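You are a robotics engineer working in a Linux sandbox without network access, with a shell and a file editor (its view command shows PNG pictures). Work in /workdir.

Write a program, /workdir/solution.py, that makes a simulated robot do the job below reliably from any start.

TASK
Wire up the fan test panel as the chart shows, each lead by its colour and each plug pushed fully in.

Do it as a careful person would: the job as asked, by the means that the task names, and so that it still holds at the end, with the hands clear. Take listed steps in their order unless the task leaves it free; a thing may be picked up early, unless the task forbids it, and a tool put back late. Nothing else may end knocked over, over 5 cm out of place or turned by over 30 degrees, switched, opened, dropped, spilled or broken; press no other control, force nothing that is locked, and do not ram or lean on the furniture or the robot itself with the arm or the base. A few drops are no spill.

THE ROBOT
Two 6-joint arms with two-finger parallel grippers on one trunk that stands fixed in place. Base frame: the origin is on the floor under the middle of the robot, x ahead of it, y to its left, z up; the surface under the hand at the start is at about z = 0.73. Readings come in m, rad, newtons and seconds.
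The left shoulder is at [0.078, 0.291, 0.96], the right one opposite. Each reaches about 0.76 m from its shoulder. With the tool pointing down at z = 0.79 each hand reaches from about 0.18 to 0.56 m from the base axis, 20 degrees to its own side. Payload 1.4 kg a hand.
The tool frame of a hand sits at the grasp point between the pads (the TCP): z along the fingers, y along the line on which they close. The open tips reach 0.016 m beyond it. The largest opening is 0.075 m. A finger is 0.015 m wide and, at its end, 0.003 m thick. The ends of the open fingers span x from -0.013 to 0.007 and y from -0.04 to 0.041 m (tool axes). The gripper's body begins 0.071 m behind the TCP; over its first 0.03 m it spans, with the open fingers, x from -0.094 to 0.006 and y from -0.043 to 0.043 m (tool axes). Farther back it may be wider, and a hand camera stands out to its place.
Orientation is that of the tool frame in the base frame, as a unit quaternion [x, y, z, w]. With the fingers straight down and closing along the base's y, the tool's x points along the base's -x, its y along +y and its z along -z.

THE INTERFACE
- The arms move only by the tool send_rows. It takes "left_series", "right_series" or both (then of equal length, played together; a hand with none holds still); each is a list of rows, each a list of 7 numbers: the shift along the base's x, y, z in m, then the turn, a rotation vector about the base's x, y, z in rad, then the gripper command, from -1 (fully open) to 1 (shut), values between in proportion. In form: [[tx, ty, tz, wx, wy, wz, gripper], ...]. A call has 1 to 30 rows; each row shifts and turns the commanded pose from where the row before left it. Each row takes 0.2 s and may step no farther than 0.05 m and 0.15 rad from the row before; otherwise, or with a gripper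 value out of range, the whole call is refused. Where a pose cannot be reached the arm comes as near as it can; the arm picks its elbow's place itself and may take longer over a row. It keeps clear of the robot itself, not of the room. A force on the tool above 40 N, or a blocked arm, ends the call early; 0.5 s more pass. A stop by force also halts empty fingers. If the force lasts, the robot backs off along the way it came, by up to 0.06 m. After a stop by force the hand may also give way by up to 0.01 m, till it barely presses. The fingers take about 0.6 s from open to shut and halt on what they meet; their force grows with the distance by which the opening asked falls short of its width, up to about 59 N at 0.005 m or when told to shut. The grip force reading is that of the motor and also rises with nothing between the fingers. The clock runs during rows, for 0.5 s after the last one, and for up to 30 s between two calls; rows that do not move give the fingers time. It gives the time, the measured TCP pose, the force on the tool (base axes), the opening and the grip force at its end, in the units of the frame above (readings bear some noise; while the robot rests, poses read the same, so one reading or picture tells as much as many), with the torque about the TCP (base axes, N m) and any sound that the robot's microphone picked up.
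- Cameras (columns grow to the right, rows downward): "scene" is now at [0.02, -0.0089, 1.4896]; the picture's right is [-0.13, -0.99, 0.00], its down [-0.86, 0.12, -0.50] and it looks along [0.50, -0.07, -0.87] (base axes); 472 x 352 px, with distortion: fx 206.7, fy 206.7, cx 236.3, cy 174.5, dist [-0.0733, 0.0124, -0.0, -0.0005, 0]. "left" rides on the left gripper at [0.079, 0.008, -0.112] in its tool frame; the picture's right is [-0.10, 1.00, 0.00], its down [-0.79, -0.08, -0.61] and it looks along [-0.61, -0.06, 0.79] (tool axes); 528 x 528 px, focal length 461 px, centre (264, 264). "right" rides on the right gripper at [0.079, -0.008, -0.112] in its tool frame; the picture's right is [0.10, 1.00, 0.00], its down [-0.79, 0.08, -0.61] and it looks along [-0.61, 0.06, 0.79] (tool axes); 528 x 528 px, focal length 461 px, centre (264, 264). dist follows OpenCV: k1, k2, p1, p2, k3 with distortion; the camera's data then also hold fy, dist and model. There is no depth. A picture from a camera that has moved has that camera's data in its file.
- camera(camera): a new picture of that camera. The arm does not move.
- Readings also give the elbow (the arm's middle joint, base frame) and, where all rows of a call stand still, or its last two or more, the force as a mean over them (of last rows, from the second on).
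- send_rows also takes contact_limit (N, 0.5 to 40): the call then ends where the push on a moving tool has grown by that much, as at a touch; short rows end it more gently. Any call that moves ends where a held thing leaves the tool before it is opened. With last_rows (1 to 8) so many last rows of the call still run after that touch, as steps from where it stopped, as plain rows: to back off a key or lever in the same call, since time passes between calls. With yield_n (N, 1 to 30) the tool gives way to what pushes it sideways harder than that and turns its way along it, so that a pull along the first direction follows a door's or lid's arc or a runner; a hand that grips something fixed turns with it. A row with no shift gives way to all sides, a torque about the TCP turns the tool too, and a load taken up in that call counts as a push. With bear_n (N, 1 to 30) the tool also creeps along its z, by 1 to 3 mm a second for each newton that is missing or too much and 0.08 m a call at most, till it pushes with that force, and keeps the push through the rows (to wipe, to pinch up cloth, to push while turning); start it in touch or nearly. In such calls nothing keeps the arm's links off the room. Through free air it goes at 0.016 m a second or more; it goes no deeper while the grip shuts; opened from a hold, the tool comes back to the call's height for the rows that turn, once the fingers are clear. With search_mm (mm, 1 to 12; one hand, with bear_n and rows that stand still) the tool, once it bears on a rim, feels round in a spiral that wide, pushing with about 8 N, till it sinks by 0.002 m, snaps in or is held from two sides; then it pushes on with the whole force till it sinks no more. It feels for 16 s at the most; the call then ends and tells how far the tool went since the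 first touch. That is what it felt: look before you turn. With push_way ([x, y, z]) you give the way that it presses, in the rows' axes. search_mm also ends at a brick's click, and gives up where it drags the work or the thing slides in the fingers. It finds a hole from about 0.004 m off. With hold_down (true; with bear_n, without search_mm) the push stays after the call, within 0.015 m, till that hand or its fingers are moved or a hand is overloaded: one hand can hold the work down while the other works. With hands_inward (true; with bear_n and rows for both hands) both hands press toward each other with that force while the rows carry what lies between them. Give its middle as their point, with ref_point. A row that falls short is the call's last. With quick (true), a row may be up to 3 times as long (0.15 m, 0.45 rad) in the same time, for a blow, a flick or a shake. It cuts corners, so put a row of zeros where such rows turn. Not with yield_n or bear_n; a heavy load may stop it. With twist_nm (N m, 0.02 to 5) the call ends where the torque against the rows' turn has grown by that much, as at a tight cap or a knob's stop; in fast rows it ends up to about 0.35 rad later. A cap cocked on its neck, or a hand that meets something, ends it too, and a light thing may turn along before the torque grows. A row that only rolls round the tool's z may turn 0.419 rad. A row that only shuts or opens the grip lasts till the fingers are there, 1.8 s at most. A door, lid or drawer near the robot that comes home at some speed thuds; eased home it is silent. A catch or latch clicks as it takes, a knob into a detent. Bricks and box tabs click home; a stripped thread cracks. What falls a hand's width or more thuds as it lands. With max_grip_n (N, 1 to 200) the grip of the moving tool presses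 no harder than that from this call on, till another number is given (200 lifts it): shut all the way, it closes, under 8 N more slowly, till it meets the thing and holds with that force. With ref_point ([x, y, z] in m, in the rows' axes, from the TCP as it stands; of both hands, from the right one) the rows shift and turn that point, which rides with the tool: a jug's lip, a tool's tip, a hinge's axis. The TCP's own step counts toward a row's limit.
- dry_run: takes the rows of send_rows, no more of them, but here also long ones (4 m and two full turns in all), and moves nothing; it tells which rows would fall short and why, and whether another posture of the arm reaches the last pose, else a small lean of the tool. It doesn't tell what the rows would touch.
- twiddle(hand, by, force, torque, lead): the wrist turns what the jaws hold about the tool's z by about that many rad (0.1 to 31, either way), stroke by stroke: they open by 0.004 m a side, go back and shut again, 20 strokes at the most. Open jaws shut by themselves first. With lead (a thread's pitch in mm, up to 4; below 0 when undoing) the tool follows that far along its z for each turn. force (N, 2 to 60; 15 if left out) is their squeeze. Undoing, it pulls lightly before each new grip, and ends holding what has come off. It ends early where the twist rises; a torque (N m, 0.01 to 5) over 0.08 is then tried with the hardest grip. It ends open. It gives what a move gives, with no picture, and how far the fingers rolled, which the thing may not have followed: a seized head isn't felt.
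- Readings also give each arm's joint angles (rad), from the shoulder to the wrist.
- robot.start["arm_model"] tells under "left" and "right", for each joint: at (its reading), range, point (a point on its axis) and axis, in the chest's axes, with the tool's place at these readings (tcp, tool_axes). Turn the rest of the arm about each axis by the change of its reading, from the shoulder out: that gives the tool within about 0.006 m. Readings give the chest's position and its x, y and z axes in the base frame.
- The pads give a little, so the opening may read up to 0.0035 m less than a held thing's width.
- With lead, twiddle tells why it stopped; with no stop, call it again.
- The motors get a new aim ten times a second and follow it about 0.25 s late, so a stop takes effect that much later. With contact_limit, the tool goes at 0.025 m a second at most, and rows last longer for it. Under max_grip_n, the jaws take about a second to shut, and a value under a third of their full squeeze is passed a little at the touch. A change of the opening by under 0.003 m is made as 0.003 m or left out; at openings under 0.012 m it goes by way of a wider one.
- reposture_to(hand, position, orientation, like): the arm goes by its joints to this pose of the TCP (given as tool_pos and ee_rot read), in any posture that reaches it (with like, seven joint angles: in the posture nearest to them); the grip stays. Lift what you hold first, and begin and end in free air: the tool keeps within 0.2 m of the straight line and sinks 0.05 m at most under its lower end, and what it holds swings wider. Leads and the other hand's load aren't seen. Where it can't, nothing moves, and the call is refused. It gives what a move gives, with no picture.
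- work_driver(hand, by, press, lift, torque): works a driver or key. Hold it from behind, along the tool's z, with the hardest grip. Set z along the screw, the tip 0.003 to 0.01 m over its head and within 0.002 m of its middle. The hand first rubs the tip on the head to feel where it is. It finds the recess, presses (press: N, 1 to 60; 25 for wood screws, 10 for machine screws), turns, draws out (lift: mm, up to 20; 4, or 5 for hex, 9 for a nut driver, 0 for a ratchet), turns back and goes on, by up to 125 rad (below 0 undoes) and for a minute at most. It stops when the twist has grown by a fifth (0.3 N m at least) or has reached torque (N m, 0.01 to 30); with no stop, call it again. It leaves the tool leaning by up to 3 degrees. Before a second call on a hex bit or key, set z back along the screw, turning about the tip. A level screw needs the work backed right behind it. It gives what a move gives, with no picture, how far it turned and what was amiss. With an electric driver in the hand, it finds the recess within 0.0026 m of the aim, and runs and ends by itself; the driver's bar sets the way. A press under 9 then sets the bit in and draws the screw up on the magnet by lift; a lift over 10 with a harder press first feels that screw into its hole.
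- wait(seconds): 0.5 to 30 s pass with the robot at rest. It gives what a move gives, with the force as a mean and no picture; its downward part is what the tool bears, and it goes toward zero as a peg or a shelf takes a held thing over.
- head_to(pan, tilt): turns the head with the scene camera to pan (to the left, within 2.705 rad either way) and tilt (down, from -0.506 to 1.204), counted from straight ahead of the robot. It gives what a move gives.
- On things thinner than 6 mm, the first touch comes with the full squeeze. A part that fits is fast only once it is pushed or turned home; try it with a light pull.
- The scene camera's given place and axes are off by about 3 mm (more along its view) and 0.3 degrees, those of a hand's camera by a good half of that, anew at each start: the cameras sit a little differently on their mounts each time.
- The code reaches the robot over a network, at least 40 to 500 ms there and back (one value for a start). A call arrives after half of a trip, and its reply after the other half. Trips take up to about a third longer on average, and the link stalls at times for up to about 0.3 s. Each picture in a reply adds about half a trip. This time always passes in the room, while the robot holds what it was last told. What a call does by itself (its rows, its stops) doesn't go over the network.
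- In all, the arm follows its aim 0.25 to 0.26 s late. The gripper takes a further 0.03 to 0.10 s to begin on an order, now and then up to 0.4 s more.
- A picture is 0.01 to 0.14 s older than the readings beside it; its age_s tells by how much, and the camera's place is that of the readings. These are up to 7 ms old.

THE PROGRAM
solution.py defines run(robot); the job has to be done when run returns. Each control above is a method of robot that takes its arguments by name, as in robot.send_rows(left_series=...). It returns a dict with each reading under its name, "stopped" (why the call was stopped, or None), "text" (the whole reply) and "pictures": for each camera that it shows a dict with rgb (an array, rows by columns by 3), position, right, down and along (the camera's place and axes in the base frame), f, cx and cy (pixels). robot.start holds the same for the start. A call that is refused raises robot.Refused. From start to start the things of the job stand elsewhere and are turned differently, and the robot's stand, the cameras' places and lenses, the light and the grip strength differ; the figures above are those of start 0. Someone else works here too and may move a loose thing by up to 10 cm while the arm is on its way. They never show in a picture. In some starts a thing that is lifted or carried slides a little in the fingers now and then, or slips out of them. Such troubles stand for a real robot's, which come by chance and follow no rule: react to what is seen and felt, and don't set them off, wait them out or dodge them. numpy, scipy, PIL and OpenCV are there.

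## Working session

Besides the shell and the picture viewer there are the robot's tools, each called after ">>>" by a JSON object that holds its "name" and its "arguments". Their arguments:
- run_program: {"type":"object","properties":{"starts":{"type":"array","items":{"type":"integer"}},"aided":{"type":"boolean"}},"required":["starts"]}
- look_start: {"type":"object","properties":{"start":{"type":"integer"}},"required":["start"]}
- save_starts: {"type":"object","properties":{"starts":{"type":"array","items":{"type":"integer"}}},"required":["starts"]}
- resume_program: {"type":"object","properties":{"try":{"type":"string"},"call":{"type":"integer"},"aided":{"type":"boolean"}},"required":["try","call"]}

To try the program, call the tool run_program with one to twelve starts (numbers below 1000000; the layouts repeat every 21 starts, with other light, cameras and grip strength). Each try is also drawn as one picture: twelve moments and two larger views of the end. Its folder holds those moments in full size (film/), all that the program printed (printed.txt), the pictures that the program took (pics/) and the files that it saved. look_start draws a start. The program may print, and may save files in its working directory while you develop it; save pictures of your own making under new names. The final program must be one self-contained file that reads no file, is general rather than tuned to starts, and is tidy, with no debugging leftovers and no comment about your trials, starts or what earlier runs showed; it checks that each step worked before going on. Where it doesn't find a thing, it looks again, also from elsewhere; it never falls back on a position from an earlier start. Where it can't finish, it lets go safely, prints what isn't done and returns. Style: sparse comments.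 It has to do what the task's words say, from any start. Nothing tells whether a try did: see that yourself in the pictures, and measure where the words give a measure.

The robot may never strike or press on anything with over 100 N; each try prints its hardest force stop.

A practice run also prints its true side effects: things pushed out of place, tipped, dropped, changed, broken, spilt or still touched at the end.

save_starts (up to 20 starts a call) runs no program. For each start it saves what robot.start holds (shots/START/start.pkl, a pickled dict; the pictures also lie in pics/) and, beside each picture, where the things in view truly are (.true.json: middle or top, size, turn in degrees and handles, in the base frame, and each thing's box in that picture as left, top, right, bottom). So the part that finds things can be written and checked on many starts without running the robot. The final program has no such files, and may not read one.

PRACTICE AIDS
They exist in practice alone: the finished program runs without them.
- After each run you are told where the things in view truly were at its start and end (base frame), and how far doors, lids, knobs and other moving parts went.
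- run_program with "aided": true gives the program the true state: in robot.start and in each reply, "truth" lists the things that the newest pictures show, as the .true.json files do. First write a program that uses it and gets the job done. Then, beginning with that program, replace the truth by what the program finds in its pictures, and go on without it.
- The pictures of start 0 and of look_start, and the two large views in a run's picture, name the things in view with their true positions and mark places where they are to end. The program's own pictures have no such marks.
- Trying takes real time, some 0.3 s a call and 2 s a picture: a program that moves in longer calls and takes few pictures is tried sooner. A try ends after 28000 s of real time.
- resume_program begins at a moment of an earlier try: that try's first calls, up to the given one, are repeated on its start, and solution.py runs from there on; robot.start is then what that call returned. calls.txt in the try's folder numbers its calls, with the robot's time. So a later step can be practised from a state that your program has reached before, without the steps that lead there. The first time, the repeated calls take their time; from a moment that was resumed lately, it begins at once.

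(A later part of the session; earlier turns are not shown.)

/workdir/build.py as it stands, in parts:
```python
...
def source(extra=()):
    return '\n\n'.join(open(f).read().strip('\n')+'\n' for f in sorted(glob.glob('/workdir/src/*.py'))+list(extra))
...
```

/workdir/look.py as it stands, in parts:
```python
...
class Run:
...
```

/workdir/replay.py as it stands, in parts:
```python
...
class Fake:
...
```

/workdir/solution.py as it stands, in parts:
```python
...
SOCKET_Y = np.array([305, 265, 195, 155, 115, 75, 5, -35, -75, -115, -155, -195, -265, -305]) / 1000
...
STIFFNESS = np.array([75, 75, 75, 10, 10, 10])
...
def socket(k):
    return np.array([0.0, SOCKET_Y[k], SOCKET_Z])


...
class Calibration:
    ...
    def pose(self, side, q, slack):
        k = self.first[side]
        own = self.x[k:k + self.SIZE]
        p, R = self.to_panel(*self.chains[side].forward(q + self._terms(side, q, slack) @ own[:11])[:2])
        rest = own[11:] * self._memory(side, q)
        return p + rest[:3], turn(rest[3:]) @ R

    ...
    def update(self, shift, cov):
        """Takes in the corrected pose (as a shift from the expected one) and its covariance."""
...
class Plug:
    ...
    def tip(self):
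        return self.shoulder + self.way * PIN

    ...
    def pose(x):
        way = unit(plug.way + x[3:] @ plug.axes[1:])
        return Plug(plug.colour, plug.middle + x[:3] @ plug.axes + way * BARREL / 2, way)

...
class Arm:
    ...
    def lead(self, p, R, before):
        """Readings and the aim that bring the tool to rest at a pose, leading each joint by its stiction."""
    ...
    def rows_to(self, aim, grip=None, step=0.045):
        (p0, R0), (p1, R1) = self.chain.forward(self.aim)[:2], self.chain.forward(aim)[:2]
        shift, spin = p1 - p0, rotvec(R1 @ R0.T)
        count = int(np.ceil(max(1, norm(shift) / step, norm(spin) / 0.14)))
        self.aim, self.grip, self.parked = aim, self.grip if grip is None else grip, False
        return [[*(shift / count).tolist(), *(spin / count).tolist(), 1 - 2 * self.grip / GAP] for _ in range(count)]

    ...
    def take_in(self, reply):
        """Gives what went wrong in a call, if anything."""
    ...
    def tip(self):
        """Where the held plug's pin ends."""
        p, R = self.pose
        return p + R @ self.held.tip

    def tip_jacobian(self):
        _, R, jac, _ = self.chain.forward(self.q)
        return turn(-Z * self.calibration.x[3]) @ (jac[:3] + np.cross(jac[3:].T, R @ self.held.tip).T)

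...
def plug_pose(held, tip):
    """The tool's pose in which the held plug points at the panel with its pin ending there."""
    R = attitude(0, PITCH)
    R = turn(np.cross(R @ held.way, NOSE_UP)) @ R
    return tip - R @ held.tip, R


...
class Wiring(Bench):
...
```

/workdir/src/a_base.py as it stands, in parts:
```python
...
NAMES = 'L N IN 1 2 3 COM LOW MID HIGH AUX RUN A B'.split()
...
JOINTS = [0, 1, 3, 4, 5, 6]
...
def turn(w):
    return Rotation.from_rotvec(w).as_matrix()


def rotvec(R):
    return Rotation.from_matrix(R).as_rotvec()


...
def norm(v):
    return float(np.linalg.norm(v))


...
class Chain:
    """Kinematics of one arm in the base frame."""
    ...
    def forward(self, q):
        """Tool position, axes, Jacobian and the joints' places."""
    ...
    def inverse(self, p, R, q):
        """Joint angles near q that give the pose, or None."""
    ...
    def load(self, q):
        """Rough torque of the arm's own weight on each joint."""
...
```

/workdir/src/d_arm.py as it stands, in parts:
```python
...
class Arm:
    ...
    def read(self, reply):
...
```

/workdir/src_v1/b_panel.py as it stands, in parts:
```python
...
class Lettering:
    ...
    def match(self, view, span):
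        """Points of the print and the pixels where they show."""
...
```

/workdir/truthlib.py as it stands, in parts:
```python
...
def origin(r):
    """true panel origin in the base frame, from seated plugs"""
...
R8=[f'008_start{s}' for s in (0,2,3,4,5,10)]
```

```bash
cd /workdir && cat > g34.py <<'E'
from truthlib import *
import re
for n in sys.argv[1:] or R8:
    r=Run(n); L=open(r.d+'/notes.txt').read().split('\n'); o=origin(r)
    call=None; out=[]; lastf=99
    for i,l in enumerate(L):
        m=re.match(r'\s+#(\d+) send_rows',l)
        if m: prev,call=call,int(m[1])
        if re.match(r'seat \d+ ',l):
            f=int(l.split()[1]); n_,k,rep=r.rb.log[call-1]; side=list(k)[0][:-7]; tp=np.array(rep[side+'_tool_pos'])
            def tr(rep):
                pl=[t for t in rep.get('truth',[]) if 'plug' in t['name']]; t=min(pl,key=lambda t:norm(t['centre']-tp-[.02,0,-.01]))
                return None if norm(t['centre']-tp-[.02,0,-.01])>.025 else '%d/%+d/%+d'%(round((t['centre'][0]-o[0])*1000+28),t['tilt']-90,(t['yaw']+180)%180-90)
            if f<lastf or snapped:
                if out: print(*out)
                out=[n[-7:],call,side[0],'y%.2f'%tp[1],tr(r.rb.log[prev-1][2]),'|']; snapped=False
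            lastf=f
            out.append(f"{f}:{tr(rep)}{'*' if 'snap' in l else ''}{'S' if rep['stopped'] else ''} z{float(l.split('[')[1].split(']')[0].split()[2]):.1f}")
            snapped=snapped or 'snap' in l
    print(*out)
E
python3 g34.py 011_start2 011_start4
```

```text
_start2 57 r y-0.20 8/+3/+0 | 21:12/+2/+0 z0.1 24:14/+1/+0* z-0.5
_start2 80 l y0.19 8/+3/+0 | 21:10/+1/+0 z1.4 24:14/-2/+0* z2.6
_start2 103 l y0.31 8/-2/+0 | 21:10/-3/+0 z4.0 24:14/-2/+0* z3.6
_start2 124 l y0.16 8/+3/+0 | 21:12/-1/+0 z2.1 24:14/-1/+0* z3.1
_start2 153 l y-0.04 6/+1/+0 | 21:10/+0/+0 z0.9 24:11/+0/+0 z1.6 27:14/-1/+0* z1.6
_start2 177 l y0.12 9/+1/-1 | 21:14/-2/+0* z4.2
_start2 404 l y-0.08 8/+1/+0 | 21:11/+0/+0 z0.9 24:14/+1/+0* z0.9
_start2 426 r y-0.00 None | 21:None z3.3 24:None z2.9 27:None* z3.0
_start2 467 r y-0.16 None | 21:None z4.1 24:None z3.4 27:NoneS z3.6 30:NoneS z3.0 34:NoneS z2.9 34:NoneS z2.5 38:NoneS z2.1
_start2 568 r y-0.27 None | 21:None z3.5 24:NoneS z3.1 27:NoneS z3.1 30:NoneS z2.8 34:NoneS z2.9 34:NoneS z3.0 38:NoneS z2.7
_start2 597 r y-0.16 None | 24:None*S z1.1
_start2 605 r y-0.27 None | 24:NoneS z0.6 30:None*S z2.4
_start2 657 r y-0.31 9/-2/+0 | 21:10/-3/+0 z3.3 24:10/-3/+0S z2.8 27:10/-3/+0S z2.8 30:10/-3/+0S z2.4 34:10/-3/+0S z2.0 34:10/-3/+0S z2.0 38:10/-3/+0S z2.1
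_start2 725 l y0.07 5/+3/+0 | 21:10/-2/+1 z4.1 24:10/-2/+1 z3.5 27:10/-2/+1 z3.2 30:14/-2/+1*S z2.6
_start2 766 r y-0.12 8/+3/+0 | 21:10/+2/+0 z-0.2 24:13/+2/+0* z0.3
_start2 803 l y0.27 None | 21:None z-0.3 24:None z0.5 27:None*S z0.1
_start2 828 r y-0.27 None | 24:NoneS z0.9 30:NoneS z0.6 34:NoneS z1.7
_start2 840 r y-0.31 10/+0/-1 | 24:14/-1/+0*S z1.9
_start2 862 r y-0.27 None | 24:NoneS z1.1 30:NoneS z3.4 34:NoneS z3.5
_start4 30 r y-0.15 5/+2/+0 | 21:9/-4/+0 z4.4 24:9/-4/+0 z3.6 27:9/-4/+0S z2.9 30:9/-4/+0S z2.5 34:9/-4/+0S z2.1 34:9/-4/+0S z2.2 38:10/-3/+0S z2.3
_start4 92 r y-0.26 8/+3/+0 | 21:10/-1/+0 z2.6 24:10/-2/+0 z2.8 27:10/-2/+0S z2.2 30:10/-3/+0S z2.3 34:10/-3/+0S z2.4 34:14/-2/+0*S z2.5
_start4 142 r y0.01 9/+0/-1 | 21:14/-2/+0* z3.4
_start4 203 l y0.16 9/+1/+0 | 21:14/+0/+0* z2.4
_start4 225 l y-0.03 9/+1/+1 | 21:14/+0/+1* z1.7
_start4 243 l y0.35 9/-2/+1 | 21:9/-3/+1 z4.0 24:10/-3/+1S z3.2 27:10/-3/+1S z3.3 30:10/-3/+1S z3.1 34:10/-3/+1S z3.0 34:14/-2/+1*S z3.1
_start4 288 l y0.24 7/+2/+0 | 21:10/-2/+0 z2.9 24:11/-3/+0 z2.4 27:11/-3/+0S z1.7 30:14/-2/+0*S z1.4
_start4 368 r y0.05 None | 21:None z5.0 24:None z4.3 27:None z4.2 30:NoneS z3.6 34:None*S z3.0
_start4 424 r y-0.11 None | 21:None* z2.6
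_start4 456 r y-0.22 None | 21:None* z0.9
_start4 476 r y-0.15 9/+2/+1 | 24:11/+1/+0S z1.0 30:14/-2/+0*S z3.6
_start4 504 l y0.13 9/+2/+1 | 21:13/-2/+1* z5.1
_start4 556 l y-0.07 8/+2/+1 | 21:10/-2/+1 z4.5 24:10/-2/+1 z3.8 27:10/-2/+1 z3.1 30:14/-1/+1* z2.9
```

```bash
cd /workdir && head -c 1500 x4.py; echo; ls runs; sed -n 1,40p runs/011_start4/calls.txt | tr '\n' ';' | cut -c1-900; echo; grep -n -A14 -m1 '^test' runs/011_start4/notes.txt | cut -c1-170; python3 - <<'E'
import pickle
s,log=pickle.load(open('/workdir/runs/011_start4/log.pkl','rb'))
for n in (30,32):
    print(log[n-1][2]['text'][:1500]); print()
E
```

```text
def run(robot):
    job = Wiring(robot)
    arm = job.arms[0]
    def go(p, yaw, pitch, tag=''):
        q = arm.chain.inverse(np.array(p), attitude(np.radians(yaw), np.radians(pitch)), arm.q)
        before = arm.q
        r = robot.send_rows(left_series=arm.rows_to(q) + arm.still(2)); arm.read(r)
        print(tag, 'lag', (arm.lag * 1000).round(), 'dir', np.sign((q - before).round(2)), r['time'])
        return r
    def cycle(tag):
        go([0.40, 0.25, 0.86], 0, 30, tag); go([0.33, 0.33, 0.92], 0, 10, tag); go([0.40, 0.25, 0.86], 0, 30, tag)
    go([0.25, 0.3, 1.0], 0, 20)
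    cycle('fresh')
    r = robot.dry_run(left_series=[[0.0] * 6 + [-1]])
    print({k: v for k, v in r.items() if k not in ('pictures', 'truth')})
    # far beyond reach and back
    rows = [[0.0, 0.045, 0.0, 0, 0, 0, -1]] * 18
    r = robot.send_rows(left_series=rows); arm.read(r); print(r['text'][-700:])
    r = robot.send_rows(left_series=[[0.0, -0.045, 0.0, 0, 0, 0, -1]] * 8); arm.read(r)
    r = robot.dry_run(left_series=[[0.0] * 6 + [-1]]); print(r['text'])
    p, R = arm.chain.forward(arm.q)[:2]
    t = r.get('time')
    r = robot.reposture_to(hand='left', position=p.tolist(), orientation=Rotation.from_matrix(R).as_quat().tolist(), like=np.insert(arm.q, 2, 0).tolist())
    before = arm.q; arm.read(r); arm.aim = before
    print('reposture', t, r['text'], (arm.q - before) * 1000)
    cycle('after resync')
    # press on the table till it stops
    go([0.33, 0.5, 0.80], 0, 20)
    r = robot.send_
002_start1
003_start0
004_start0
004_start10
004_start2
005_start10
005_start2
006_start0
006_start10
006_start2
007_start10
007_start2
008_start0
008_start10
008_start2
008_start3
008_start4
008_start5
009_start0
010_start2
010_start4
011_start2
011_start4
1 2.0 s send_rows;2 3.2 s head_to;3 3.2 s camera;4 9.0 s send_rows;5 9.1 s camera;6 9.2 s camera;7 10.9 s send_rows;8 11.0 s camera;9 12.1 s camera;10 14.6 s send_rows;11 14.7 s camera;12 14.9 s camera;13 18.0 s send_rows;14 20.0 s send_rows;15 20.1 s camera;16 23.5 s send_rows;17 23.6 s camera;18 25.4 s send_rows;19 26.4 s send_rows;20 28.1 s send_rows;21 28.1 s camera;22 31.5 s send_rows;23 31.6 s camera;24 32.9 s send_rows;25 33.0 s camera;26 34.2 s send_rows;27 35.0 s send_rows;28 35.7 s send_rows;29 37.7 s send_rows;30 41.1 s send_rows;31 44.7 s send_rows;32 47.3 s send_rows;33 48.0 s reposture_to;34 50.6 s send_rows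;35 51.4 s reposture_to;36 54.0 s send_rows;37 54.8 s reposture_to;38 57.3 s send_rows;39 58.1 s reposture_to;40 60.6 s send_rows;

80:test touched 1.764 tip [5.35 0.38 1.07] 
81-   #30 send_rows t=41.1 
82-      right at [ -37.84 -194.22   56.03] lag [ 2.58  9.47 -6.86 21.6   1.76  3.95] F [ 0.2 -0.3 -3.1] w 11.700 
83-seat 21 tip [9.27 0.98 4.4 ] 
84-   #31 send_rows t=44.7 
85-      right at [ -36.99 -194.19   55.95] lag [ -2.5   17.11   1.78 -11.92  -0.5   -0.32] F [-4.3 -0.5  3.5] w 11.700 
86-seat 24 tip [9.97 0.91 3.6 ] 
87-   #32 send_rows t=47.3 stopped in row 10 (right hand): the arm was blocked; the commanded pose is now the measured one
88-TROUBLE stopped in row 10 (right hand): the arm was blocked; the commanded pose is now the measured one []
89-   #33 reposture_to t=48.0 
90-      right at [ -37.48 -194.7    55.63] lag [-1.5   0.41 -1.71  2.1  -0.19  0.04] F [ 0.4  0.7 -0.3] w 11.700 
91-seat 27 tip [9.37 0.63 2.85] 
92-   #34 send_rows t=50.6 stopped in row 10 (right hand): the arm was blocked; the commanded pose is now the measured one
93-TROUBLE stopped in row 10 (right hand): the arm was blocked; the commanded pose is now the measured one []
94-   #35 reposture_to t=51.4 
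time: 41.1
left_tool_pos: [0.2688, 0.4718, 1.0254]
left_ee_rot: [-0.001, 0.991, 0.007, 0.131]
left_force: [-1.4, -1.3, -1.6]
left_ft_torque: [0.05, 0.04, 0.03]
left_gripper_width: 0.0
left_finger_force: 38.2
left_joint angles: [-0.684, -0.058, 0.0, 1.686, 1.3, 1.417, -0.665]
left_elbow: [0.064, 0.3031, 1.2241]
right_tool_pos: [0.5149, -0.1473, 0.779]
right_ee_rot: [-0.014, 0.956, -0.006, 0.292]
right_force: [0.2, -0.3, -3.1]
right_ft_torque: [-0.08, 0.07, 0.05]
right_gripper_width: 0.0117
right_finger_force: 54.0
right_joint angles: [0.37, 0.705, 0.0, 1.777, 0.101, 1.777, 0.281]
right_elbow: [0.2382, -0.231, 1.161]
right joints allow a turn about the tool's z of: [1.745, -2.443]
chest position: [0.0001, -0.0, 0.9601]
chest axes: [[1.0, 0.0, -0.0001], [0.0, 1.0, 0.0], [0.0001, 0.0, 1.0]]
head pan, tilt: [0.0, 0.899]

time: 47.3
left_tool_pos: [0.2692, 0.472, 1.0256]
left_ee_rot: [0.0, 0.991, 0.008, 0.131]
left_force: [0.6, 0.3, 0.9]
left_ft_torque: [0.03, -0.03, 0.01]
left_gripper_width: 0.0
left_finger_force: 37.3
left_joint angles: [-0.682, -0.058, 0.0, 1.684, 1.299, 1.417, -0.665]
left_elbow: [0.064, 0.3031, 1.2241]
right_tool_pos: [0.5159, -0.1491, 0.7793]
right_ee_rot: [-0.014, 0.96, -0.006, 0.28]
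right_force: [-3.2, -1.6, -2.1]
right_ft_torque: [-0.06, 0.09, 0.12]
right_gripper_width: 0.0117
right_finger_force: 54.2
right_joint angles: [0.361, 0.714, 0.0, 1.747, 0.145, 1.765, 0.279]
right_elbow: [0.2409, -0.2321, 1.1599]
right joints allow a turn about the tool's z of: [1.745, -2.443]
chest position: [0.0002, -0.0, 0.9601]
chest axes: [[1.0, 0.0, -0.0001], [0.0, 1.0, 0.0], [0.0001, 0.0, 1.0]]
head pan, tilt: [0.0, 0.899]
stops so far: 1
stopped in row 10 (right hand): the arm was blocked; the commanded pose is now the measured one
```

```bash
cd /workdir && cat > mkresume.py <<'E'
"""python3 mkresume.py RUN:CALL[,RUN:CALL...] extra.py -> solution.py with the job's state at those calls built in"""
from replay import *
import base64,zlib,copy
def plain(o):
    if type(o).__name__ in('Plug','Lettering'): return ('obj',type(o).__name__,plain(o.__dict__))
    if isinstance(o,dict): return {k:plain(v) for k,v in o.items()}
    if isinstance(o,(list,tuple)): return type(o)(plain(v) for v in o)
    return copy.deepcopy(o)
def state(name,N):
    cache=f'/workdir/v/state_{name}_{N}.pkl'
    if os.path.exists(cache): return pickle.load(open(cache,'rb'))
    d='/workdir/runs/'+name; rb=Fake(d,N); G=load(open(d+'/solution.py').read().split('import pickle as _pickle')[0],rb,True); out={}; jobs=[]
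    init=G['Bench'].__init__
    def new(self,r): init(self,r); jobs.append(self)
    G['Bench'].__init__=new
    def hook(fn):
        old=getattr(G['Arm'],fn)
        def f(self,*a,**k):
            r=old(self,*a,**k)
            if rb.n==N:
                j=jobs[0]; skip=('robot','chain','chains','calibration','arms')
                out.update(job=plain({k:v for k,v in j.__dict__.items() if k not in skip}),cal=plain({k:v for k,v in j.calibration.__dict__.items() if k not in skip}),
                           arms=[plain({k:v for k,v in a.__dict__.items() if k not in skip}) for a in j.arms],model=rb.start['arm_model'],chest=rb.start['chest position'])
            return r
        setattr(G['Arm'],fn,f)
    hook('send'); hook('look')
    try: G['run'](rb)
    except End: pass
    out['key']=np.r_[rb.log[N-1][2]['left_tool_pos'],rb.log[N-1][2]['right_tool_pos']]
    pickle.dump(out,open(cache,'wb')); return out
RESTORE='''
import base64 as _b, zlib as _z, pickle as _p
def restore(robot):
    def live(o):
        if isinstance(o, tuple) and len(o) == 3 and isinstance(o[0], str) and o[0] == 'obj':
            x = object.__new__(globals()[o[1]]); x.__dict__.update(live(o[2])); return x
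        if isinstance(o, dict): return {k: live(v) for k, v in o.items()}
        if isinstance(o, (list, tuple)): return type(o)(live(v) for v in o)
        return o
    key = np.r_[robot.start['left_tool_pos'], robot.start['right_tool_pos']]
    s = min(_p.loads(_z.decompress(_b.b64decode(_STATES))), key=lambda s: norm(s['key'] - key)); print('state off by', norm(s['key'] - key))
    robot.start['arm_model'], robot.start['chest position'] = s['model'], s['chest']
    job = Wiring(robot); job.__dict__.update(live(s['job'])); job.calibration.__dict__.update(live(s['cal']))
    for arm, own in zip(job.arms, s['arms']): arm.__dict__.update(live(own))
    return job
'''
if __name__=='__main__':
    states=[state(a.split(':')[0],int(a.split(':')[1])) for a in sys.argv[1].split(',')]
    open('/workdir/v/restore.py','w').write('_STATES = %r\n'%base64.b64encode(zlib.compress(pickle.dumps(states))).decode()+RESTORE)
    s=build.source(['/workdir/v/restore.py',sys.argv[2]])+open('/workdir/harness.py').read(); compile(s,'s','exec'); open('/workdir/solution.py','w').write(s); print(len(s))
E
cat > x5.py <<'E'
def run(robot):
    job = restore(robot)
    arm = next(a for a in job.arms if a.held)
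    k = int(np.argmin(abs(SOCKET_Y - arm.tip[1])))
    def push(forces, base, tag):
        jac, rows = arm.tip_jacobian(), []
        for f in forces:
            arm.push = np.array(f) @ jac / STIFFNESS
            rows += arm.rows_to(base + arm.push)
        r = robot.send_rows(**{arm.side + '_series': rows})
        trouble = arm.take_in(r)
        tp = np.array(r[arm.side + '_tool_pos'])
        t = min([t for t in r['truth'] if 'plug' in t['name']], key=lambda t: norm(t['centre'] - tp - [.02, 0, -.01]))
        pitch = np.degrees(np.arcsin(arm.pose[1][0, 2]))
        print(tag, forces[-1], 'tip', ((arm.tip - socket(k)) * 1000).round(1), 'pitch %.1f' % pitch, 'true', t['centre'], t['tilt'], t['yaw'], 'F', r[arm.side + '_force'], r[arm.side + '_ft_torque'], (arm.lag * 1000).round(), r.get('heard'), trouble)
        return 'snap' in str(r.get('heard'))
    base = arm.lead(*plug_pose(arm.held, socket(k) + X * 0.008), arm.q)[0]
    push([[1, 0, 0]], base, 'rest')
    push([[5, 0, 0], [8, 0, 0]], base, 'in')
    for fz in (0, -2, -4, -6, -4, -2, 0, 2):
        push([[10, 0, fz]], base, 'low')
    push([[14, 0, 0], [18, 0, 0], [21, 0, 0]], base, 'ramp')
    for fz in (-1, -2, -3, -4, -5, -6, -7, -8):
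        if push([[21, 0, fz]], base, 'sweep'):
            break
    push([[12, 0, -2], [5, 0, 0], [1, 0, 0]], base, 'off')
E
python3 mkresume.py 011_start4:29 x5.py
```

```text
replay ends at 29 send_rows
1424922
```

>>> {"name": "resume_program", "arguments": {"try": "011_start4", "call": 29, "aided": true}}

```text
start 4: the program ran to its end; ended at 63 s after 24 calls; force stops 0; side effects: ft black lead b is still touched; picture: runs/012_start4/film.png
truly, at the start (base frame, m): yellow test lead middle [0.266, 0.446, 0.734]; yellow test plug middle [0.384, 0.38, 0.736], turned -103.0 degrees; red test lead middle [0.336, 0.348, 0.733]; red test plug middle [0.463, 0.309, 0.736], turned -123.0 degrees; red test plug middle [0.431, 0.248, 0.736], turned -123.0 degrees; green test lead middle [0.343, 0.19, 0.733]; green test plug middle [0.478, 0.193, 0.736], turned -103.0 degrees; green test plug middle [0.462, 0.127, 0.736], turned -103.0 degrees; black test lead middle [0.339, 0.081, 0.733]; black test plug middle [0.473, 0.063, 0.736], turned -112.0 degrees; black test plug middle [0.447, 0.0, 0.736], turned -112.0 degrees; white test lead middle [0.314, -0.094, 0.734]; white test plug middle [0.433, -0.046, 0.736], turned -85.0 degrees; white test plug middle [0.453, -0.106, 0.737], turned -86.0 degrees; blue test lead middle [0.328, -0.132, 0.733]; blue test plug middle [0.459, -0.171, 0.736], turned -123.0 degrees
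truly, at the end (base frame, m): yellow test lead middle [0.266, 0.446, 0.734]; yellow test plug middle [0.401, 0.449, 0.736], turned -102.0 degrees; yellow test plug middle [0.384, 0.38, 0.736], turned -103.0 degrees; red test lead middle [0.336, 0.348, 0.733]; red test plug middle [0.463, 0.309, 0.736], turned -123.0 degrees; red test plug middle [0.431, 0.248, 0.736], turned -123.0 degrees; green test lead middle [0.343, 0.19, 0.733]; green test plug middle [0.478, 0.193, 0.736], turned -103.0 degrees; green test plug middle [0.462, 0.127, 0.736], turned -103.0 degrees; black test lead middle [0.385, -0.073, 0.744]; black test plug middle [0.475, 0.059, 0.736], turned -61.0 degrees; black test plug middle [0.532, -0.145, 0.772], turned -90.0 degrees; white test lead middle [0.314, -0.094, 0.734]; white test plug middle [0.433, -0.046, 0.736], turned -85.0 degrees; white test plug middle [0.453, -0.106, 0.737], turned -86.0 degrees; blue test lead middle [0.328, -0.132, 0.733]
 5.  2. -9. 26.  6. -0.] None None
low [10, 0, -2] tip [11.2  0.6  1.5] pitch 36.4 true [0.53, -0.145, 0.772] 90 -90.0 F [-13.8, -1.5, -0.2] [0.08, -0.08, 0.0] [ 5.  2. -8. 26.  6. -0.] None None
low [10, 0, 0] tip [11.7  0.6  1.8] pitch 36.5 true [0.53, -0.145, 0.772] 90 -90.0 F [-16.2, -2.5, -0.6] [0.09, 0.01, 0.01] [ 5.  2. -7. 27.  5. -0.] None None
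low [10, 0, 2] tip [8.8 0.1 0.3] pitch 35.8 true [0.53, -0.145, 0.772] 90 -90.0 F [-1.0, 0.0, -1.4] [-0.06, 0.08, -0.02] [-1.  0. -1.  2. -0.  2.] None stopped in row 1 (right hand): the arm was blocked; the commanded pose is now the measured one
ramp [21, 0, 0] tip [10.   0.7  0.8] pitch 35.9 true [0.531, -0.145, 0.772] 90 -90.0 F [-2.2, -0.3, -2.4] [-0.09, 0.31, 0.05] [-2. -1. -0.  2.  0. -0.] None stopped in row 5 (right hand): the arm was blocked; the commanded pose is now the measured one
sweep [21, 0, -1] tip [10.   0.6  1.1] pitch 36.2 true [0.531, -0.145, 0.772] 90 -90.0 F [-0.8, -1.1, -2.7] [-0.06, 0.3, 0.06] [-0. -0. -1.  1.  1.  2.] None stopped in row 5 (right hand): the arm was blocked; the commanded pose is now the measured one
sweep [21, 0, -2] tip [10.   0.5  1.2] pitch 36.1 true [0.532, -0.145, 0.772] 90 -90.0 F [-1.6, -1.0, -3.0] [-0.12, 0.31, 0.01] [-2.  0. -1.  2. -0.  2.] None stopped in row 5 (right hand): the arm was blocked; the commanded pose is now the measured one
sweep [21, 0, -3] tip [16.   0.9  3.1] pitch 37.3 true [0.532, -0.145, 0.772] 90 -90.0 F [-31.9, -6.2, 3.4] [0.25, -0.05, 0.04] [ 9. -1. -5. 44.  7. -3.] None None
sweep [21, 0, -4] tip [15.8  0.2  3.1] pitch 37.1 true [0.532, -0.145, 0.772] 90 -90.0 F [-22.1, -2.3, 3.6] [0.12, 0.15, 0.05] [ 8. -2. -0. 35.  4. -3.] None None
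sweep [21, 0, -5] tip [15.5  0.1  2.8] pitch 37.0 true [0.532, -0.145, 0.772] 90 -90.0 F [-27.2, -3.0, 4.0] [0.1, -0.12, 0.02] [ 8. -3.  0. 34.  4. -3.] None None
sweep [21, 0, -6] tip [15.5 -0.3  2.9] pitch 37.0 true [0.532, -0.145, 0.772] 90 -90.0 F [-20.6, -1.4, 3.1] [0.11, 0.06, 0.03] [ 7. -2. -1. 34.  3. -1.] None None
sweep [21, 0, -7] tip [15.3 -0.3  2.6] pitch 36.9 true [0.532, -0.145, 0.772] 90 -90.0 F [-20.3, -1.6, 4.2] [0.13, -0.06, -0.03] [ 7. -3.  0. 33.  3. -1.] None None
sweep [21, 0, -8] tip [15.1 -0.4  2.6] pitch 36.9 true [0.532, -0.145, 0.772] 90 -90.0 F [-14.2, 0.8, 5.3] [-0.02, 0.15, 0.04] [ 7. -2. -1. 34.  3. -1.] None None
off [1, 0, 0] tip [11.1 -1.1  1. ] pitch 36.2 true [0.532, -0.145, 0.772] 90 -90.0 F [-3.1, -1.5, -0.6] [0.0, 0.03, 0.1] [ 3.  2. -7. 22.  6.  2.] None None
```

```bash
cd /workdir; cut -c1-220 runs/012_start4/printed.txt | head -20
```

```text
state off by 0.0003464101615138415
rest [1, 0, 0] tip [5.4 0.5 1. ] pitch 35.8 true [0.527, -0.145, 0.772] 90 -90.0 F [-4.3, -2.3, -2.0] [-0.03, 0.04, 0.0] [  1.  13. -25.  22.   6.  -0.] None None
in [8, 0, 0] tip [7.4 0.8 2.3] pitch 36.2 true [0.527, -0.145, 0.772] 90 -90.0 F [-8.9, 0.1, -0.8] [-0.02, 0.29, -0.03] [  2.  12. -22.  25.   4.   0.] None None
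low [10, 0, 0] tip [9.2 0.8 2.5] pitch 36.3 true [0.528, -0.145, 0.772] 90 -90.0 F [-10.5, -0.9, -3.1] [0.03, 0.25, -0.01] [  3.   9. -17.  27.   5.  -1.] None None
low [10, 0, -2] tip [9.4 0.5 2.2] pitch 36.4 true [0.528, -0.145, 0.772] 90 -90.0 F [-7.9, 0.2, 0.4] [-0.01, 0.37, 0.01] [  4.   8. -17.  28.   5.   2.] None None
low [10, 0, -4] tip [10.6  0.5  1.1] pitch 36.4 true [0.53, -0.145, 0.772] 90 -90.0 F [-15.9, -2.2, 2.6] [0.1, -0.1, 0.04] [  5.   3. -12.  29.   6.   2.] None None
low [10, 0, -6] tip [10.2  0.4  0.5] pitch 36.2 true [0.53, -0.145, 0.772] 90 -90.0 F [-14.5, -1.9, 4.8] [0.14, -0.21, 0.03] [  5.   2. -10.  25.   6.   2.] None None
low [10, 0, -4] tip [10.7  0.6  0.9] pitch 36.3 true [0.53, -0.145, 0.772] 90 -90.0 F [-16.2, -2.3, 3.1] [0.02, -0.2, 0.0] [ 5.  2. -9. 26.  6. -0.] None None
low [10, 0, -2] tip [11.2  0.6  1.5] pitch 36.4 true [0.53, -0.145, 0.772] 90 -90.0 F [-13.8, -1.5, -0.2] [0.08, -0.08, 0.0] [ 5.  2. -8. 26.  6. -0.] None None
low [10, 0, 0] tip [11.7  0.6  1.8] pitch 36.5 true [0.53, -0.145, 0.772] 90 -90.0 F [-16.2, -2.5, -0.6] [0.09, 0.01, 0.01] [ 5.  2. -7. 27.  5. -0.] None None
low [10, 0, 2] tip [8.8 0.1 0.3] pitch 35.8 true [0.53, -0.145, 0.772] 90 -90.0 F [-1.0, 0.0, -1.4] [-0.06, 0.08, -0.02] [-1.  0. -1.  2. -0.  2.] None stopped in row 1 (right hand): the arm was blocked; the commanded po
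ramp [21, 0, 0] tip [10.   0.7  0.8] pitch 35.9 true [0.531, -0.145, 0.772] 90 -90.0 F [-2.2, -0.3, -2.4] [-0.09, 0.31, 0.05] [-2. -1. -0.  2.  0. -0.] None stopped in row 5 (right hand): the arm was blocked; the command
sweep [21, 0, -1] tip [10.   0.6  1.1] pitch 36.2 true [0.531, -0.145, 0.772] 90 -90.0 F [-0.8, -1.1, -2.7] [-0.06, 0.3, 0.06] [-0. -0. -1.  1.  1.  2.] None stopped in row 5 (right hand): the arm was blocked; the comman
sweep [21, 0, -2] tip [10.   0.5  1.2] pitch 36.1 true [0.532, -0.145, 0.772] 90 -90.0 F [-1.6, -1.0, -3.0] [-0.12, 0.31, 0.01] [-2.  0. -1.  2. -0.  2.] None stopped in row 5 (right hand): the arm was blocked; the comma
sweep [21, 0, -3] tip [16.   0.9  3.1] pitch 37.3 true [0.532, -0.145, 0.772] 90 -90.0 F [-31.9, -6.2, 3.4] [0.25, -0.05, 0.04] [ 9. -1. -5. 44.  7. -3.] None None
sweep [21, 0, -4] tip [15.8  0.2  3.1] pitch 37.1 true [0.532, -0.145, 0.772] 90 -90.0 F [-22.1, -2.3, 3.6] [0.12, 0.15, 0.05] [ 8. -2. -0. 35.  4. -3.] None None
sweep [21, 0, -5] tip [15.5  0.1  2.8] pitch 37.0 true [0.532, -0.145, 0.772] 90 -90.0 F [-27.2, -3.0, 4.0] [0.1, -0.12, 0.02] [ 8. -3.  0. 34.  4. -3.] None None
sweep [21, 0, -6] tip [15.5 -0.3  2.9] pitch 37.0 true [0.532, -0.145, 0.772] 90 -90.0 F [-20.6, -1.4, 3.1] [0.11, 0.06, 0.03] [ 7. -2. -1. 34.  3. -1.] None None
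sweep [21, 0, -7] tip [15.3 -0.3  2.6] pitch 36.9 true [0.532, -0.145, 0.772] 90 -90.0 F [-20.3, -1.6, 4.2] [0.13, -0.06, -0.03] [ 7. -3.  0. 33.  3. -1.] None None
sweep [21, 0, -8] tip [15.1 -0.4  2.6] pitch 36.9 true [0.532, -0.145, 0.772] 90 -90.0 F [-14.2, 0.8, 5.3] [-0.02, 0.15, 0.04] [ 7. -2. -1. 34.  3. -1.] None None
```

```bash
cd /workdir && cat > g39.py <<'E'
from look import *
def offsets(name):
    s,log=pickle.load(open(f'runs/{name}/log.pkl','rb'))
    st=pickle.load(open('runs/011_start4/log.pkl','rb'))[0] if name.startswith('012') else s
    cmd={}
    for side in('left','right'): cmd[side]=[np.array(s[side+'_tool_pos']),Rotation.from_quat(s[side+'_ee_rot']).as_matrix()]
    meas={k:list(v) for k,v in cmd.items()}
    for n,(name_,k,r) in enumerate(log,1):
        if name_=='reposture_to' and isinstance(r,dict): cmd[k['hand']]=[np.array(k['position']),Rotation.from_quat(k['orientation']).as_matrix()]
        if name_=='send_rows':
            for side in cmd:
                rows=k.get(side+'_series')
                if not rows: continue
                m=[np.array(r[side+'_tool_pos']),Rotation.from_quat(r[side+'_ee_rot']).as_matrix()]
                ds=[]
                for row in rows:
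                    cmd[side]=[cmd[side][0]+row[:3],turn(np.array(row[3:6]))@cmd[side][1]]
                    ds.append((norm(cmd[side][0]-m[0]),norm(rotvec(cmd[side][1]@m[1].T))))
                yield n,side,r,ds,cmd[side][0]-m[0],rows
                if r['stopped']: cmd[side]=m
for n,side,r,ds,d,rows in offsets('012_start4'):
    print(n,r['time'],' '.join('%d/%d'%(a*1000,b*1000) for a,b in ds),(d*1000).round(),(r['stopped'] or '')[:18])
for n,side,r,ds,d,rows in offsets('011_start4'):
    if 29<n<42 or 242<n<256: print(n,r['time'],' '.join('%d/%d'%(a*1000,b*1000) for a,b in ds),(r['stopped'] or '')[:18])
E
python3 g39.py
```

```text
1 38.5 6/14 [5. 3. 4.] 
2 39.5 40/128 67/220 [52.  7. 41.] 
3 40.3 83/276 [63.  8. 53.] 
4 41.1 66/227 [53.  6. 40.] 
5 41.9 50/176 [42.  3. 27.] 
6 42.7 34/130 [32.  1. 14.] 
7 43.5 50/178 [42.  3. 27.] 
8 44.2 65/225 [52.  6. 40.] 
9 45.0 81/273 [61.  8. 54.] 
10 46.3 100/335 [73. 10. 69.] stopped in row 1 (
12 49.2 39/137 81/277 122/417 158/539 185/631 [128.   5. 135.] stopped in row 5 (
14 52.1 35/116 70/237 106/358 141/479 177/600 [124.   5. 126.] stopped in row 5 (
16 55.1 33/117 67/232 101/347 135/462 168/577 [121.   4. 118.] stopped in row 5 (
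18 57.3 35/113 75/252 115/390 155/529 [112.   3. 109.] 
19 58.0 145/499 [107.   2.  98.] 
20 58.9 137/478 [103.   2.  91.] 
21 59.7 129/454 [100.   1.  83.] 
22 60.5 121/429 [96.  0. 75.] 
23 61.3 113/404 [92. -0. 67.] 
24 62.8 87/296 64/215 41/135 6/15 [5. 0. 4.] 
30 41.1 31/123 64/217 91/307 118/398 144/488 171/579 180/609 180/609 180/609 144/488 109/368 73/247 38/126 3/8 
31 44.7 34/129 65/235 92/326 119/417 145/508 172/599 207/720 207/720 207/720 171/599 136/478 101/357 65/235 35/130 7/24 
32 47.3 35/138 66/245 92/336 119/428 145/519 172/611 198/703 225/794 233/825 233/825 233/825 198/703 163/581 127/458 92/336 57/214 22/93 9/32 stopped in row 10 
34 50.6 32/122 65/245 91/337 118/428 145/520 171/612 198/704 224/796 259/919 259/919 259/919 224/796 189/674 153/551 118/428 82/306 47/184 25/108 8/35 stopped in row 10 
36 54.0 32/128 64/251 91/343 118/435 145/527 172/619 198/711 225/804 251/896 277/988 294/1050 294/1050 294/1050 259/927 225/804 189/680 154/558 118/435 82/312 47/190 13/70 8/42 stopped in row 10 
38 57.3 32/119 64/245 91/337 118/430 145/522 172/615 199/707 226/800 251/892 278/985 295/1047 295/1047 295/1047 260/923 226/800 190/676 154/553 118/430 82/307 47/184 13/64 7/37 stopped in row 10 
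40 60.6 31/112 64/235 91/327 118/419 144/511 171/604 198/696 225/788 251/881 277/973 302/1066 328/1158 328/1158 328/1158 293/1035 260/912 224/788 189/665 153/542 118/419 82/296 46/174 24/98 7/29 stopped in row 10 
243 331.5 36/135 69/226 96/316 123/407 150/498 177/589 186/619 186/619 186/619 150/498 114/377 78/256 41/135 6/16 
244 334.0 36/128 68/236 95/328 123/420 150/512 177/605 214/728 214/728 214/728 177/605 141/482 104/359 68/236 36/128 7/22 stopped in row 10 
246 337.3 32/125 66/245 93/337 121/430 148/523 176/615 203/708 230/800 239/831 239/831 239/831 203/708 167/584 130/461 94/337 57/214 22/91 8/31 stopped in row 10 
248 340.6 33/121 66/243 93/335 121/428 148/521 176/613 203/706 230/798 265/922 265/922 265/922 229/798 194/675 157/551 121/428 84/305 48/181 26/105 9/31 stopped in row 10 
250 343.9 33/120 66/241 93/334 121/426 148/519 176/612 203/704 230/797 256/890 283/983 300/1044 300/1044 300/1044 265/921 230/797 193/674 158/550 121/426 84/303 48/180 14/58 9/29 stopped in row 10 
252 347.3 30/110 63/231 91/324 119/416 146/509 174/602 201/694 229/787 255/880 282/973 300/1034 300/1034 300/1034 264/911 229/787 192/663 156/540 118/416 82/293 45/169 10/48 6/21 stopped in row 10 
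254 349.3 0/1 0/1 0/1 
255 350.5 29/9 10/14 10/19 
```

```bash
cd /workdir && cat >> g39.py <<'E'
print()
st=pickle.load(open('runs/011_start4/log.pkl','rb'))[0]; ch=Chain(st['arm_model']['right'],np.array(st['chest position']))
s,log=pickle.load(open('runs/012_start4/log.pkl','rb'))
cp,cR=np.array(s['right_tool_pos']),Rotation.from_quat(s['right_ee_rot']).as_matrix()
state=pickle.load(open('v/state_011_start4_29.pkl','rb')); cp,cR=ch.forward(state['arms'][1]['aim'])[:2]
for n,(nm,k,r) in enumerate(log,1):
    if nm=='reposture_to': cp,cR=np.array(k['position']),Rotation.from_quat(k['orientation']).as_matrix(); continue
    for row in k['right_series']: cp,cR=cp+row[:3],turn(np.array(row[3:6]))@cR
    q=np.array(r['right_joint angles'])[JOINTS]; aim=ch.inverse(cp,cR,q); J=ch.forward(q)[2]
    tau=-J.T@np.r_[r['right_force'],r['right_ft_torque']]
    if not r['stopped']: print(n,'off',((aim-q)*1000).round(),'tau',tau.round(2),'K',(tau/(aim-q))[:4].round(1), r['right_force'])
E
python3 g39.py | tail -18; python3 - <<'E'
import pickle
s,log=pickle.load(open('/workdir/runs/012_start4/log.pkl','rb'))
print(log[18][2]['text'][300:])
E
```

```text
255 350.5 29/9 10/14 10/19 

1 off [ -1.  10. -31.  -0.  11.  -0.] tau [ 0.39 -1.85 -2.48 -1.32 -0.13  0.11] K [-471.8 -188.3   81.  3411.3] [-4.3, -2.3, -2.0]
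2 off [ -14.   -7.  -61. -154.   46.   -0.] tau [-1.36 -2.16 -3.68 -2.22  0.52 -0.03] K [ 94.3 292.9  60.   14.4] [-8.9, 0.1, -0.8]
3 off [ -16.  -15.  -66. -197.   56.   -1.] tau [-1.17 -3.5  -4.99 -2.79  0.52  0.  ] K [ 71.4 231.4  75.5  14.2] [-10.5, -0.9, -3.1]
4 off [ -16.   -2.  -57. -168.   50.    2.] tau [-1.3  -1.5  -3.03 -1.96  0.52 -0.  ] K [ 79.2 889.9  53.   11.7] [-7.9, 0.2, 0.4]
5 off [ -14.    6.  -43. -141.   43.    2.] tau [-1.43 -1.55 -5.12 -3.17  0.44  0.06] K [  99.8 -271.7  117.8   22.4] [-15.9, -2.2, 2.6]
6 off [ -14.   18.  -33. -117.   37.    2.] tau [-1.35 -0.16 -3.83 -2.54  0.38  0.02] K [ 94.   -8.9 117.4  21.6] [-14.5, -1.9, 4.8]
7 off [ -14.    5.  -40. -145.   43.   -0.] tau [-1.39 -1.31 -5.02 -3.13  0.32  0.08] K [  97.3 -286.2  124.1   21.6] [-16.2, -2.3, 3.1]
8 off [ -14.   -9.  -49. -171.   49.   -0.] tau [-1.4  -2.46 -5.09 -2.95  0.47  0.01] K [ 97.3 278.8 103.5  17.2] [-13.8, -1.5, -0.2]
9 off [ -14.  -22.  -56. -197.   55.   -0.] tau [-1.31 -3.19 -6.27 -3.65  0.47  0.06] K [ 91.5 143.6 112.1  18.5] [-16.2, -2.5, -0.6]
18 off [ -33.  -33.  -95. -386.  105.   -3.] tau [ -2.02  -4.13 -11.08  -6.72   0.68   0.15] K [ 61.1 125.1 116.3  17.4] [-31.9, -6.2, 3.4]
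19 off [ -34.  -26.  -85. -374.   95.   -3.] tau [-2.34 -2.33 -7.22 -4.58  0.79  0.06] K [69.1 91.1 85.  12.3] [-22.1, -2.3, 3.6]
20 off [ -34.  -19.  -80. -364.   92.   -3.] tau [-2.76 -2.82 -8.77 -5.43  0.8   0.08] K [ 81.6 150.  109.1  14.9] [-27.2, -3.0, 4.0]
21 off [ -34.  -12.  -78. -351.   87.   -1.] tau [-2.49 -2.19 -6.65 -4.17  0.82  0.02] K [ 73.8 181.2  85.2  11.9] [-20.6, -1.4, 3.1]
22 off [ -34.   -5.  -72. -338.   84.   -1.] tau [-2.3  -1.51 -6.12 -3.9   0.7  -0.04] K [ 68.  285.7  85.5  11.6] [-20.3, -1.6, 4.2]
23 off [ -34.    1.  -69. -324.   80.   -1.] tau [-2.55 -0.06 -3.56 -2.58  0.76  0.01] K [ 75.5 -41.8  51.5   8. ] [-14.2, 0.8, 5.3]
24 off [  1.  -0. -12.  -1.  10.   2.] tau [ 0.11 -0.93 -1.51 -0.86 -0.01  0.15] K [  97.7 6341.4  131.2 1425.1] [-3.1, -1.5, -0.6]
.2241]
right_tool_pos: [0.5219, -0.1486, 0.7778]
right_ee_rot: [-0.008, 0.955, -0.004, 0.295]
right_force: [-22.1, -2.3, 3.6]
right_ft_torque: [0.12, 0.15, 0.05]
right_gripper_width: 0.0117
right_finger_force: 53.9
right_joint angles: [0.361, 0.721, 0.0, 1.756, 0.096, 1.773, 0.286]
right_elbow: [0.2418, -0.231, 1.1581]
right joints allow a turn about the tool's z of: [1.745, -2.269]
chest position: [-0.0004, -0.0, 0.9601]
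chest axes: [[1.0, 0.0, 0.0004], [0.0, 1.0, 0.0], [-0.0004, 0.0, 1.0]]
head pan, tilt: [0.0, 0.899]
stops so far: 4
```

```bash
cd /workdir && cat > g40.py <<'E'
from truthlib import *
import re
for n in sys.argv[1:]:
    r=Run(n); L=open(r.d+'/notes.txt').read().split('\n'); o=origin(r)
    call=None
    for i,l in enumerate(L):
        m=re.match(r'\s+#(\d+) send_rows',l)
        if m: prev,call=call,int(m[1])
        if l.startswith('PLAN'): name=l.split()[2]; k_=NAMES.index(name)
        if l.startswith('test'):
            n_,k,rep=r.rb.log[call-1]; side=list(k)[0][:-7]; tp=np.array(rep[side+'_tool_pos'])
            def tr(rep):
                pl=[t for t in rep.get('truth',[]) if 'plug' in t['name']]; t=min(pl,key=lambda t:norm(t['centre']-tp-[.02,0,-.01]))
                if norm(t['centre']-tp-[.02,0,-.01])>.025: return None
                c=(np.array(t['centre'])-o-socket(k_))*1000; tilt=t['tilt']-90; yaw=(t['yaw']+180)%180-90
                return 'tip(%3.0f %4.1f %4.1f) t%+d y%+d'%(c[0]+28,c[1]+28*np.radians(yaw),c[2]+28*np.radians(tilt),tilt,yaw)
            if tr(rep): print(n[-7:],call,side[0],'%4s'%name,tr(r.rb.log[prev-1][2]),'->',tr(rep),'|',l[5:])
E
python3 g40.py 011_start2 011_start4
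```

```text
_start2 29 r  RUN tip(  1 -1.0  1.5) t+3 y+0 -> tip(  5  0.0  0.5) t+3 y+0 | touched 1.729 tip [ 5.05  0.75 -0.74] 
_start2 38 r  RUN tip(  1  0.0  1.5) t+3 y+0 -> tip(  3  0.0  0.5) t+3 y+0 | touched 0.184 tip [2.46 1.03 0.36] 
_start2 48 r  RUN tip(  1 -1.0  1.0) t+2 y+0 -> tip(  2  0.0  1.0) t+2 y+0 | touched 0.630 tip [1.09 1.36 1.28] 
_start2 56 r  RUN tip(  3  0.0  0.5) t+3 y+0 -> tip(  8  0.0  0.5) t+3 y+0 | touched 2.704 tip [7.28 0.62 0.2 ] 
_start2 79 l   IN tip(  3  0.0 -0.0) t+2 y+0 -> tip(  8  0.0  0.5) t+3 y+0 | touched 1.727 tip [6.17 0.29 0.98] 
_start2 97 l    L tip(  2  0.0  1.0) t+2 y+0 -> tip(  2  0.0  1.0) t+2 y+0 | touched 2.475 tip [1.5  0.11 0.98] 
_start2 102 l    L tip(  3  0.0 -0.0) t+2 y+0 -> tip(  8  0.0  0.0) t-2 y+0 | touched 1.410 tip [6.16 0.75 3.85] 
_start2 123 l    1 tip(  3  0.0 -0.0) t+2 y+0 -> tip(  8  0.0  0.5) t+3 y+0 | touched 2.057 tip [ 7.03 -0.54  1.64] 
_start2 144 l  LOW tip(  2  0.0 -0.0) t+2 y+0 -> tip(  5  0.0 -0.0) t+2 y+0 | touched 0.310 tip [ 3.02 -0.19 -0.02] 
_start2 152 l  LOW tip(  2  0.0  0.5) t+1 y+0 -> tip(  6  0.0  0.5) t+1 y+0 | touched 1.153 tip [5.29 0.31 1.46] 
_start2 176 l    2 tip(  2  0.5  1.0) t+2 y-1 -> tip(  9 -0.5  0.5) t+1 y-1 | touched 0.395 tip [ 6.25 -2.6   2.67] 
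_start2 198 l  MID tip(  1  0.0  2.0) t+2 y+0 -> tip(  1  1.0  1.0) t+2 y+0 | touched -1.775 tip [-1.31  0.42  2.34] 
_start2 209 l  MID tip(  1  0.0  3.5) t+1 y+0 -> tip(  1 -1.5  3.5) t+1 y-1 | touched -1.350 tip [-0.4  -1.58  4.45] 
_start2 220 l  MID tip(  1 -2.0  9.0) t+2 y+0 -> tip(  1  0.0  8.0) t+2 y+0 | touched 1.520 tip [ 1.59 -0.12  7.56] 
_start2 231 l  MID tip(  1 -1.0  4.0) t+0 y+0 -> tip(  1 -1.0  4.0) t+0 y+0 | touched 0.214 tip [ 0.28 -2.16  4.83] 
_start2 241 l  MID tip( -0  3.0  1.5) t+1 y+0 -> tip(  1  2.0  2.5) t+1 y+0 | touched 0.337 tip [0.69 1.71 2.16] 
_start2 252 l  MID tip(  1  0.0  2.5) t+1 y+0 -> tip(  1  0.0  2.5) t+1 y+0 | touched 0.466 tip [ 0.45 -0.44  3.69] 
_start2 275 l  MID tip(  1  1.0  4.0) t+0 y+0 -> tip(  1  2.0  4.0) t+0 y+0 | touched 3.504 tip [3.7  1.6  5.09] 
_start2 285 l  MID tip(  1  0.0  1.5) t-1 y+0 -> tip(  2  1.0  0.5) t-1 y+0 | touched 1.958 tip [ 2.09 -0.24  1.94] 
_start2 294 l  MID tip(  1 -0.5  4.5) t-1 y-1 -> tip(  1 -1.5  4.5) t-1 y-1 | touched -0.051 tip [ 0.04 -1.77  5.87] 
_start2 305 l  MID tip( -0  0.5 -2.5) t-1 y-1 -> tip(  4  0.0  0.0) t+0 y+0 | touched 0.136 tip [ 3.43 -1.24  1.21] 
_start2 315 l  MID tip(  1  0.5  1.0) t+0 y-1 -> tip(  2 -0.5  0.0) t+0 y-1 | touched 1.680 tip [ 2.71 -0.13  0.73] 
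_start2 324 l  MID tip(  1 -3.5  7.0) t+0 y-1 -> tip(  1 -2.5  6.5) t-1 y-1 | touched 0.073 tip [ 0.22 -2.83  7.28] 
_start2 349 l  MID tip(  1  2.0  3.0) t+0 y+0 -> tip(  1  2.0  3.0) t+0 y+0 | touched 4.720 tip [5.11 2.27 2.99] 
_start2 360 l  MID tip( -0  0.0  1.5) t-1 y+0 -> tip(  1 -0.5  1.5) t-1 y-1 | touched 2.219 tip [ 2.95 -1.28  2.45] 
_start2 371 l  MID tip(  1  1.0  4.0) t+0 y+0 -> tip(  1  0.0  4.5) t-1 y+0 | touched 1.270 tip [ 1.08 -0.56  5.44] 
_start2 381 l  MID tip(  2 -0.5 -1.0) t+0 y-1 -> tip(  4  0.0  0.0) t+0 y+0 | touched 1.807 tip [ 3.21 -1.6   0.84] 
_start2 392 l  MID tip(  1  1.0  2.0) t+0 y+0 -> tip(  2  0.5  1.0) t+0 y-1 | touched -0.265 tip [1.14 0.02 2.07] 
_start2 403 l  MID tip(  2 -0.5  0.0) t+0 y-1 -> tip(  8  0.0  0.5) t+1 y+0 | touched 1.581 tip [ 5.9  -3.11  0.74] 
_start2 645 r    B tip(  1  0.0  1.5) t+3 y+0 -> tip(  2  0.0  1.5) t+3 y+0 | touched 2.277 tip [2.51 0.09 0.11] 
_start2 656 r    B tip(  3  0.0 -0.0) t+2 y+0 -> tip(  9  0.0  0.0) t-2 y+0 | touched 2.150 tip [7.89 0.51 3.53] 
_start2 691 l    3 tip(  1  0.0  2.5) t+3 y+0 -> tip(  1 -1.0  2.5) t+3 y+0 | touched -0.468 tip [-0.47 -1.75  2.68] 
_start2 702 l    3 tip(  1  0.0  2.5) t+3 y+0 -> tip(  1  0.0  2.0) t+2 y+0 | touched 0.657 tip [ 0.67 -0.14  1.85] 
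_start2 713 l    3 tip(  1  0.0  4.0) t+2 y+0 -> tip(  1 -1.0  4.0) t+2 y+0 | touched 0.453 tip [ 0.59 -1.41  3.98] 
_start2 724 l    3 tip( -0  0.0 -1.0) t+2 y+0 -> tip(  5  0.0  0.5) t+3 y+0 | touched -0.359 tip [ 4.26 -1.52  0.13] 
_start2 765 r HIGH tip(  3  0.0 -0.0) t+2 y+0 -> tip(  8  0.0  0.5) t+3 y+0 | touched 3.603 tip [7.65 0.7  0.2 ] 
_start4 29 r  RUN tip(  1 -1.5  1.5) t+3 y-1 -> tip(  5  0.0 -0.0) t+2 y+0 | touched 1.764 tip [5.35 0.38 1.07] 
_start4 62 r    B tip(  2  0.5  0.5) t+3 y+1 -> tip(  5  0.5 -0.5) t+3 y+1 | touched 1.939 tip [4.66 0.33 0.68] 
_start4 73 r    B tip(  2  0.0 -0.0) t+2 y+0 -> tip(  5  0.0 -0.0) t+2 y+0 | touched 0.984 tip [3.51 0.58 1.1 ] 
_start4 80 r    B tip(  1 -1.0  1.5) t+1 y+0 -> tip(  1 -0.5  1.5) t+1 y+1 | touched -0.642 tip [-0.62  0.28  2.01] 
_start4 91 r    B tip(  3  0.0 -0.0) t+2 y+0 -> tip(  8  0.0  0.5) t+3 y+0 | touched 2.334 tip [7.06 0.8  1.28] 
_start4 130 r  LOW tip(  2  0.0  1.0) t+2 y+0 -> tip(  4  0.0  0.5) t+1 y+0 | touched -0.509 tip [1.26 2.51 1.85] 
_start4 141 r  LOW tip(  2  0.0  0.5) t+1 y+0 -> tip(  9 -0.5  0.0) t+0 y-1 | touched 2.158 tip [7.94 0.74 3.92] 
_start4 175 l    2 tip(  2  0.0  0.5) t+3 y+0 -> tip(  4 -0.5 -0.5) t+1 y-1 | touched 0.843 tip [2.2  1.2  1.38] 
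_start4 183 l    2 tip(  3  0.0 -0.0) t+2 y+0 -> tip(  4 -0.5  0.5) t+1 y-1 | touched 0.766 tip [1.66 0.59 1.71] 
_start4 191 l    2 tip(  3  0.0  0.0) t+0 y+0 -> tip(  4  0.0  0.0) t+0 y+0 | touched 0.653 tip [2.13 0.73 2.37] 
_start4 202 l    2 tip(  3  0.0  0.5) t+1 y+0 -> tip(  9  0.0 -0.5) t+1 y+0 | touched 0.966 tip [6.8  0.16 1.8 ] 
_start4 224 l  MID tip(  2  0.5 -0.0) t+2 y+1 -> tip(  9  0.5 -0.5) t+1 y+1 | touched 1.307 tip [ 7.6  -0.44  2.59] 
_start4 242 l    L tip(  3  0.0 -0.0) t+2 y+0 -> tip(  9  0.5  0.0) t-2 y+1 | touched 2.272 tip [7.59 2.44 4.93] 
_start4 287 l   IN tip(  2 -0.5  0.5) t+1 y-1 -> tip(  7  0.0 -0.0) t+2 y+0 | touched 3.103 tip [7.48 0.42 1.82] 
_start4 503 l    3 tip(  2  0.5 -0.5) t+3 y+1 -> tip(  9  0.5 -0.0) t+2 y+1 | touched 1.358 tip [ 7.93 -0.79  2.87] 
_start4 544 l HIGH tip(  1  1.0  3.5) t+3 y+2 -> tip(  1  2.0  3.5) t+3 y+2 | touched 2.410 tip [2.17 3.24 4.75] 
_start4 555 l HIGH tip(  1 -0.5  2.5) t+3 y+1 -> tip(  8 -0.5 -0.0) t+2 y+1 | touched -0.896 tip [6.   0.43 2.5 ] 
```

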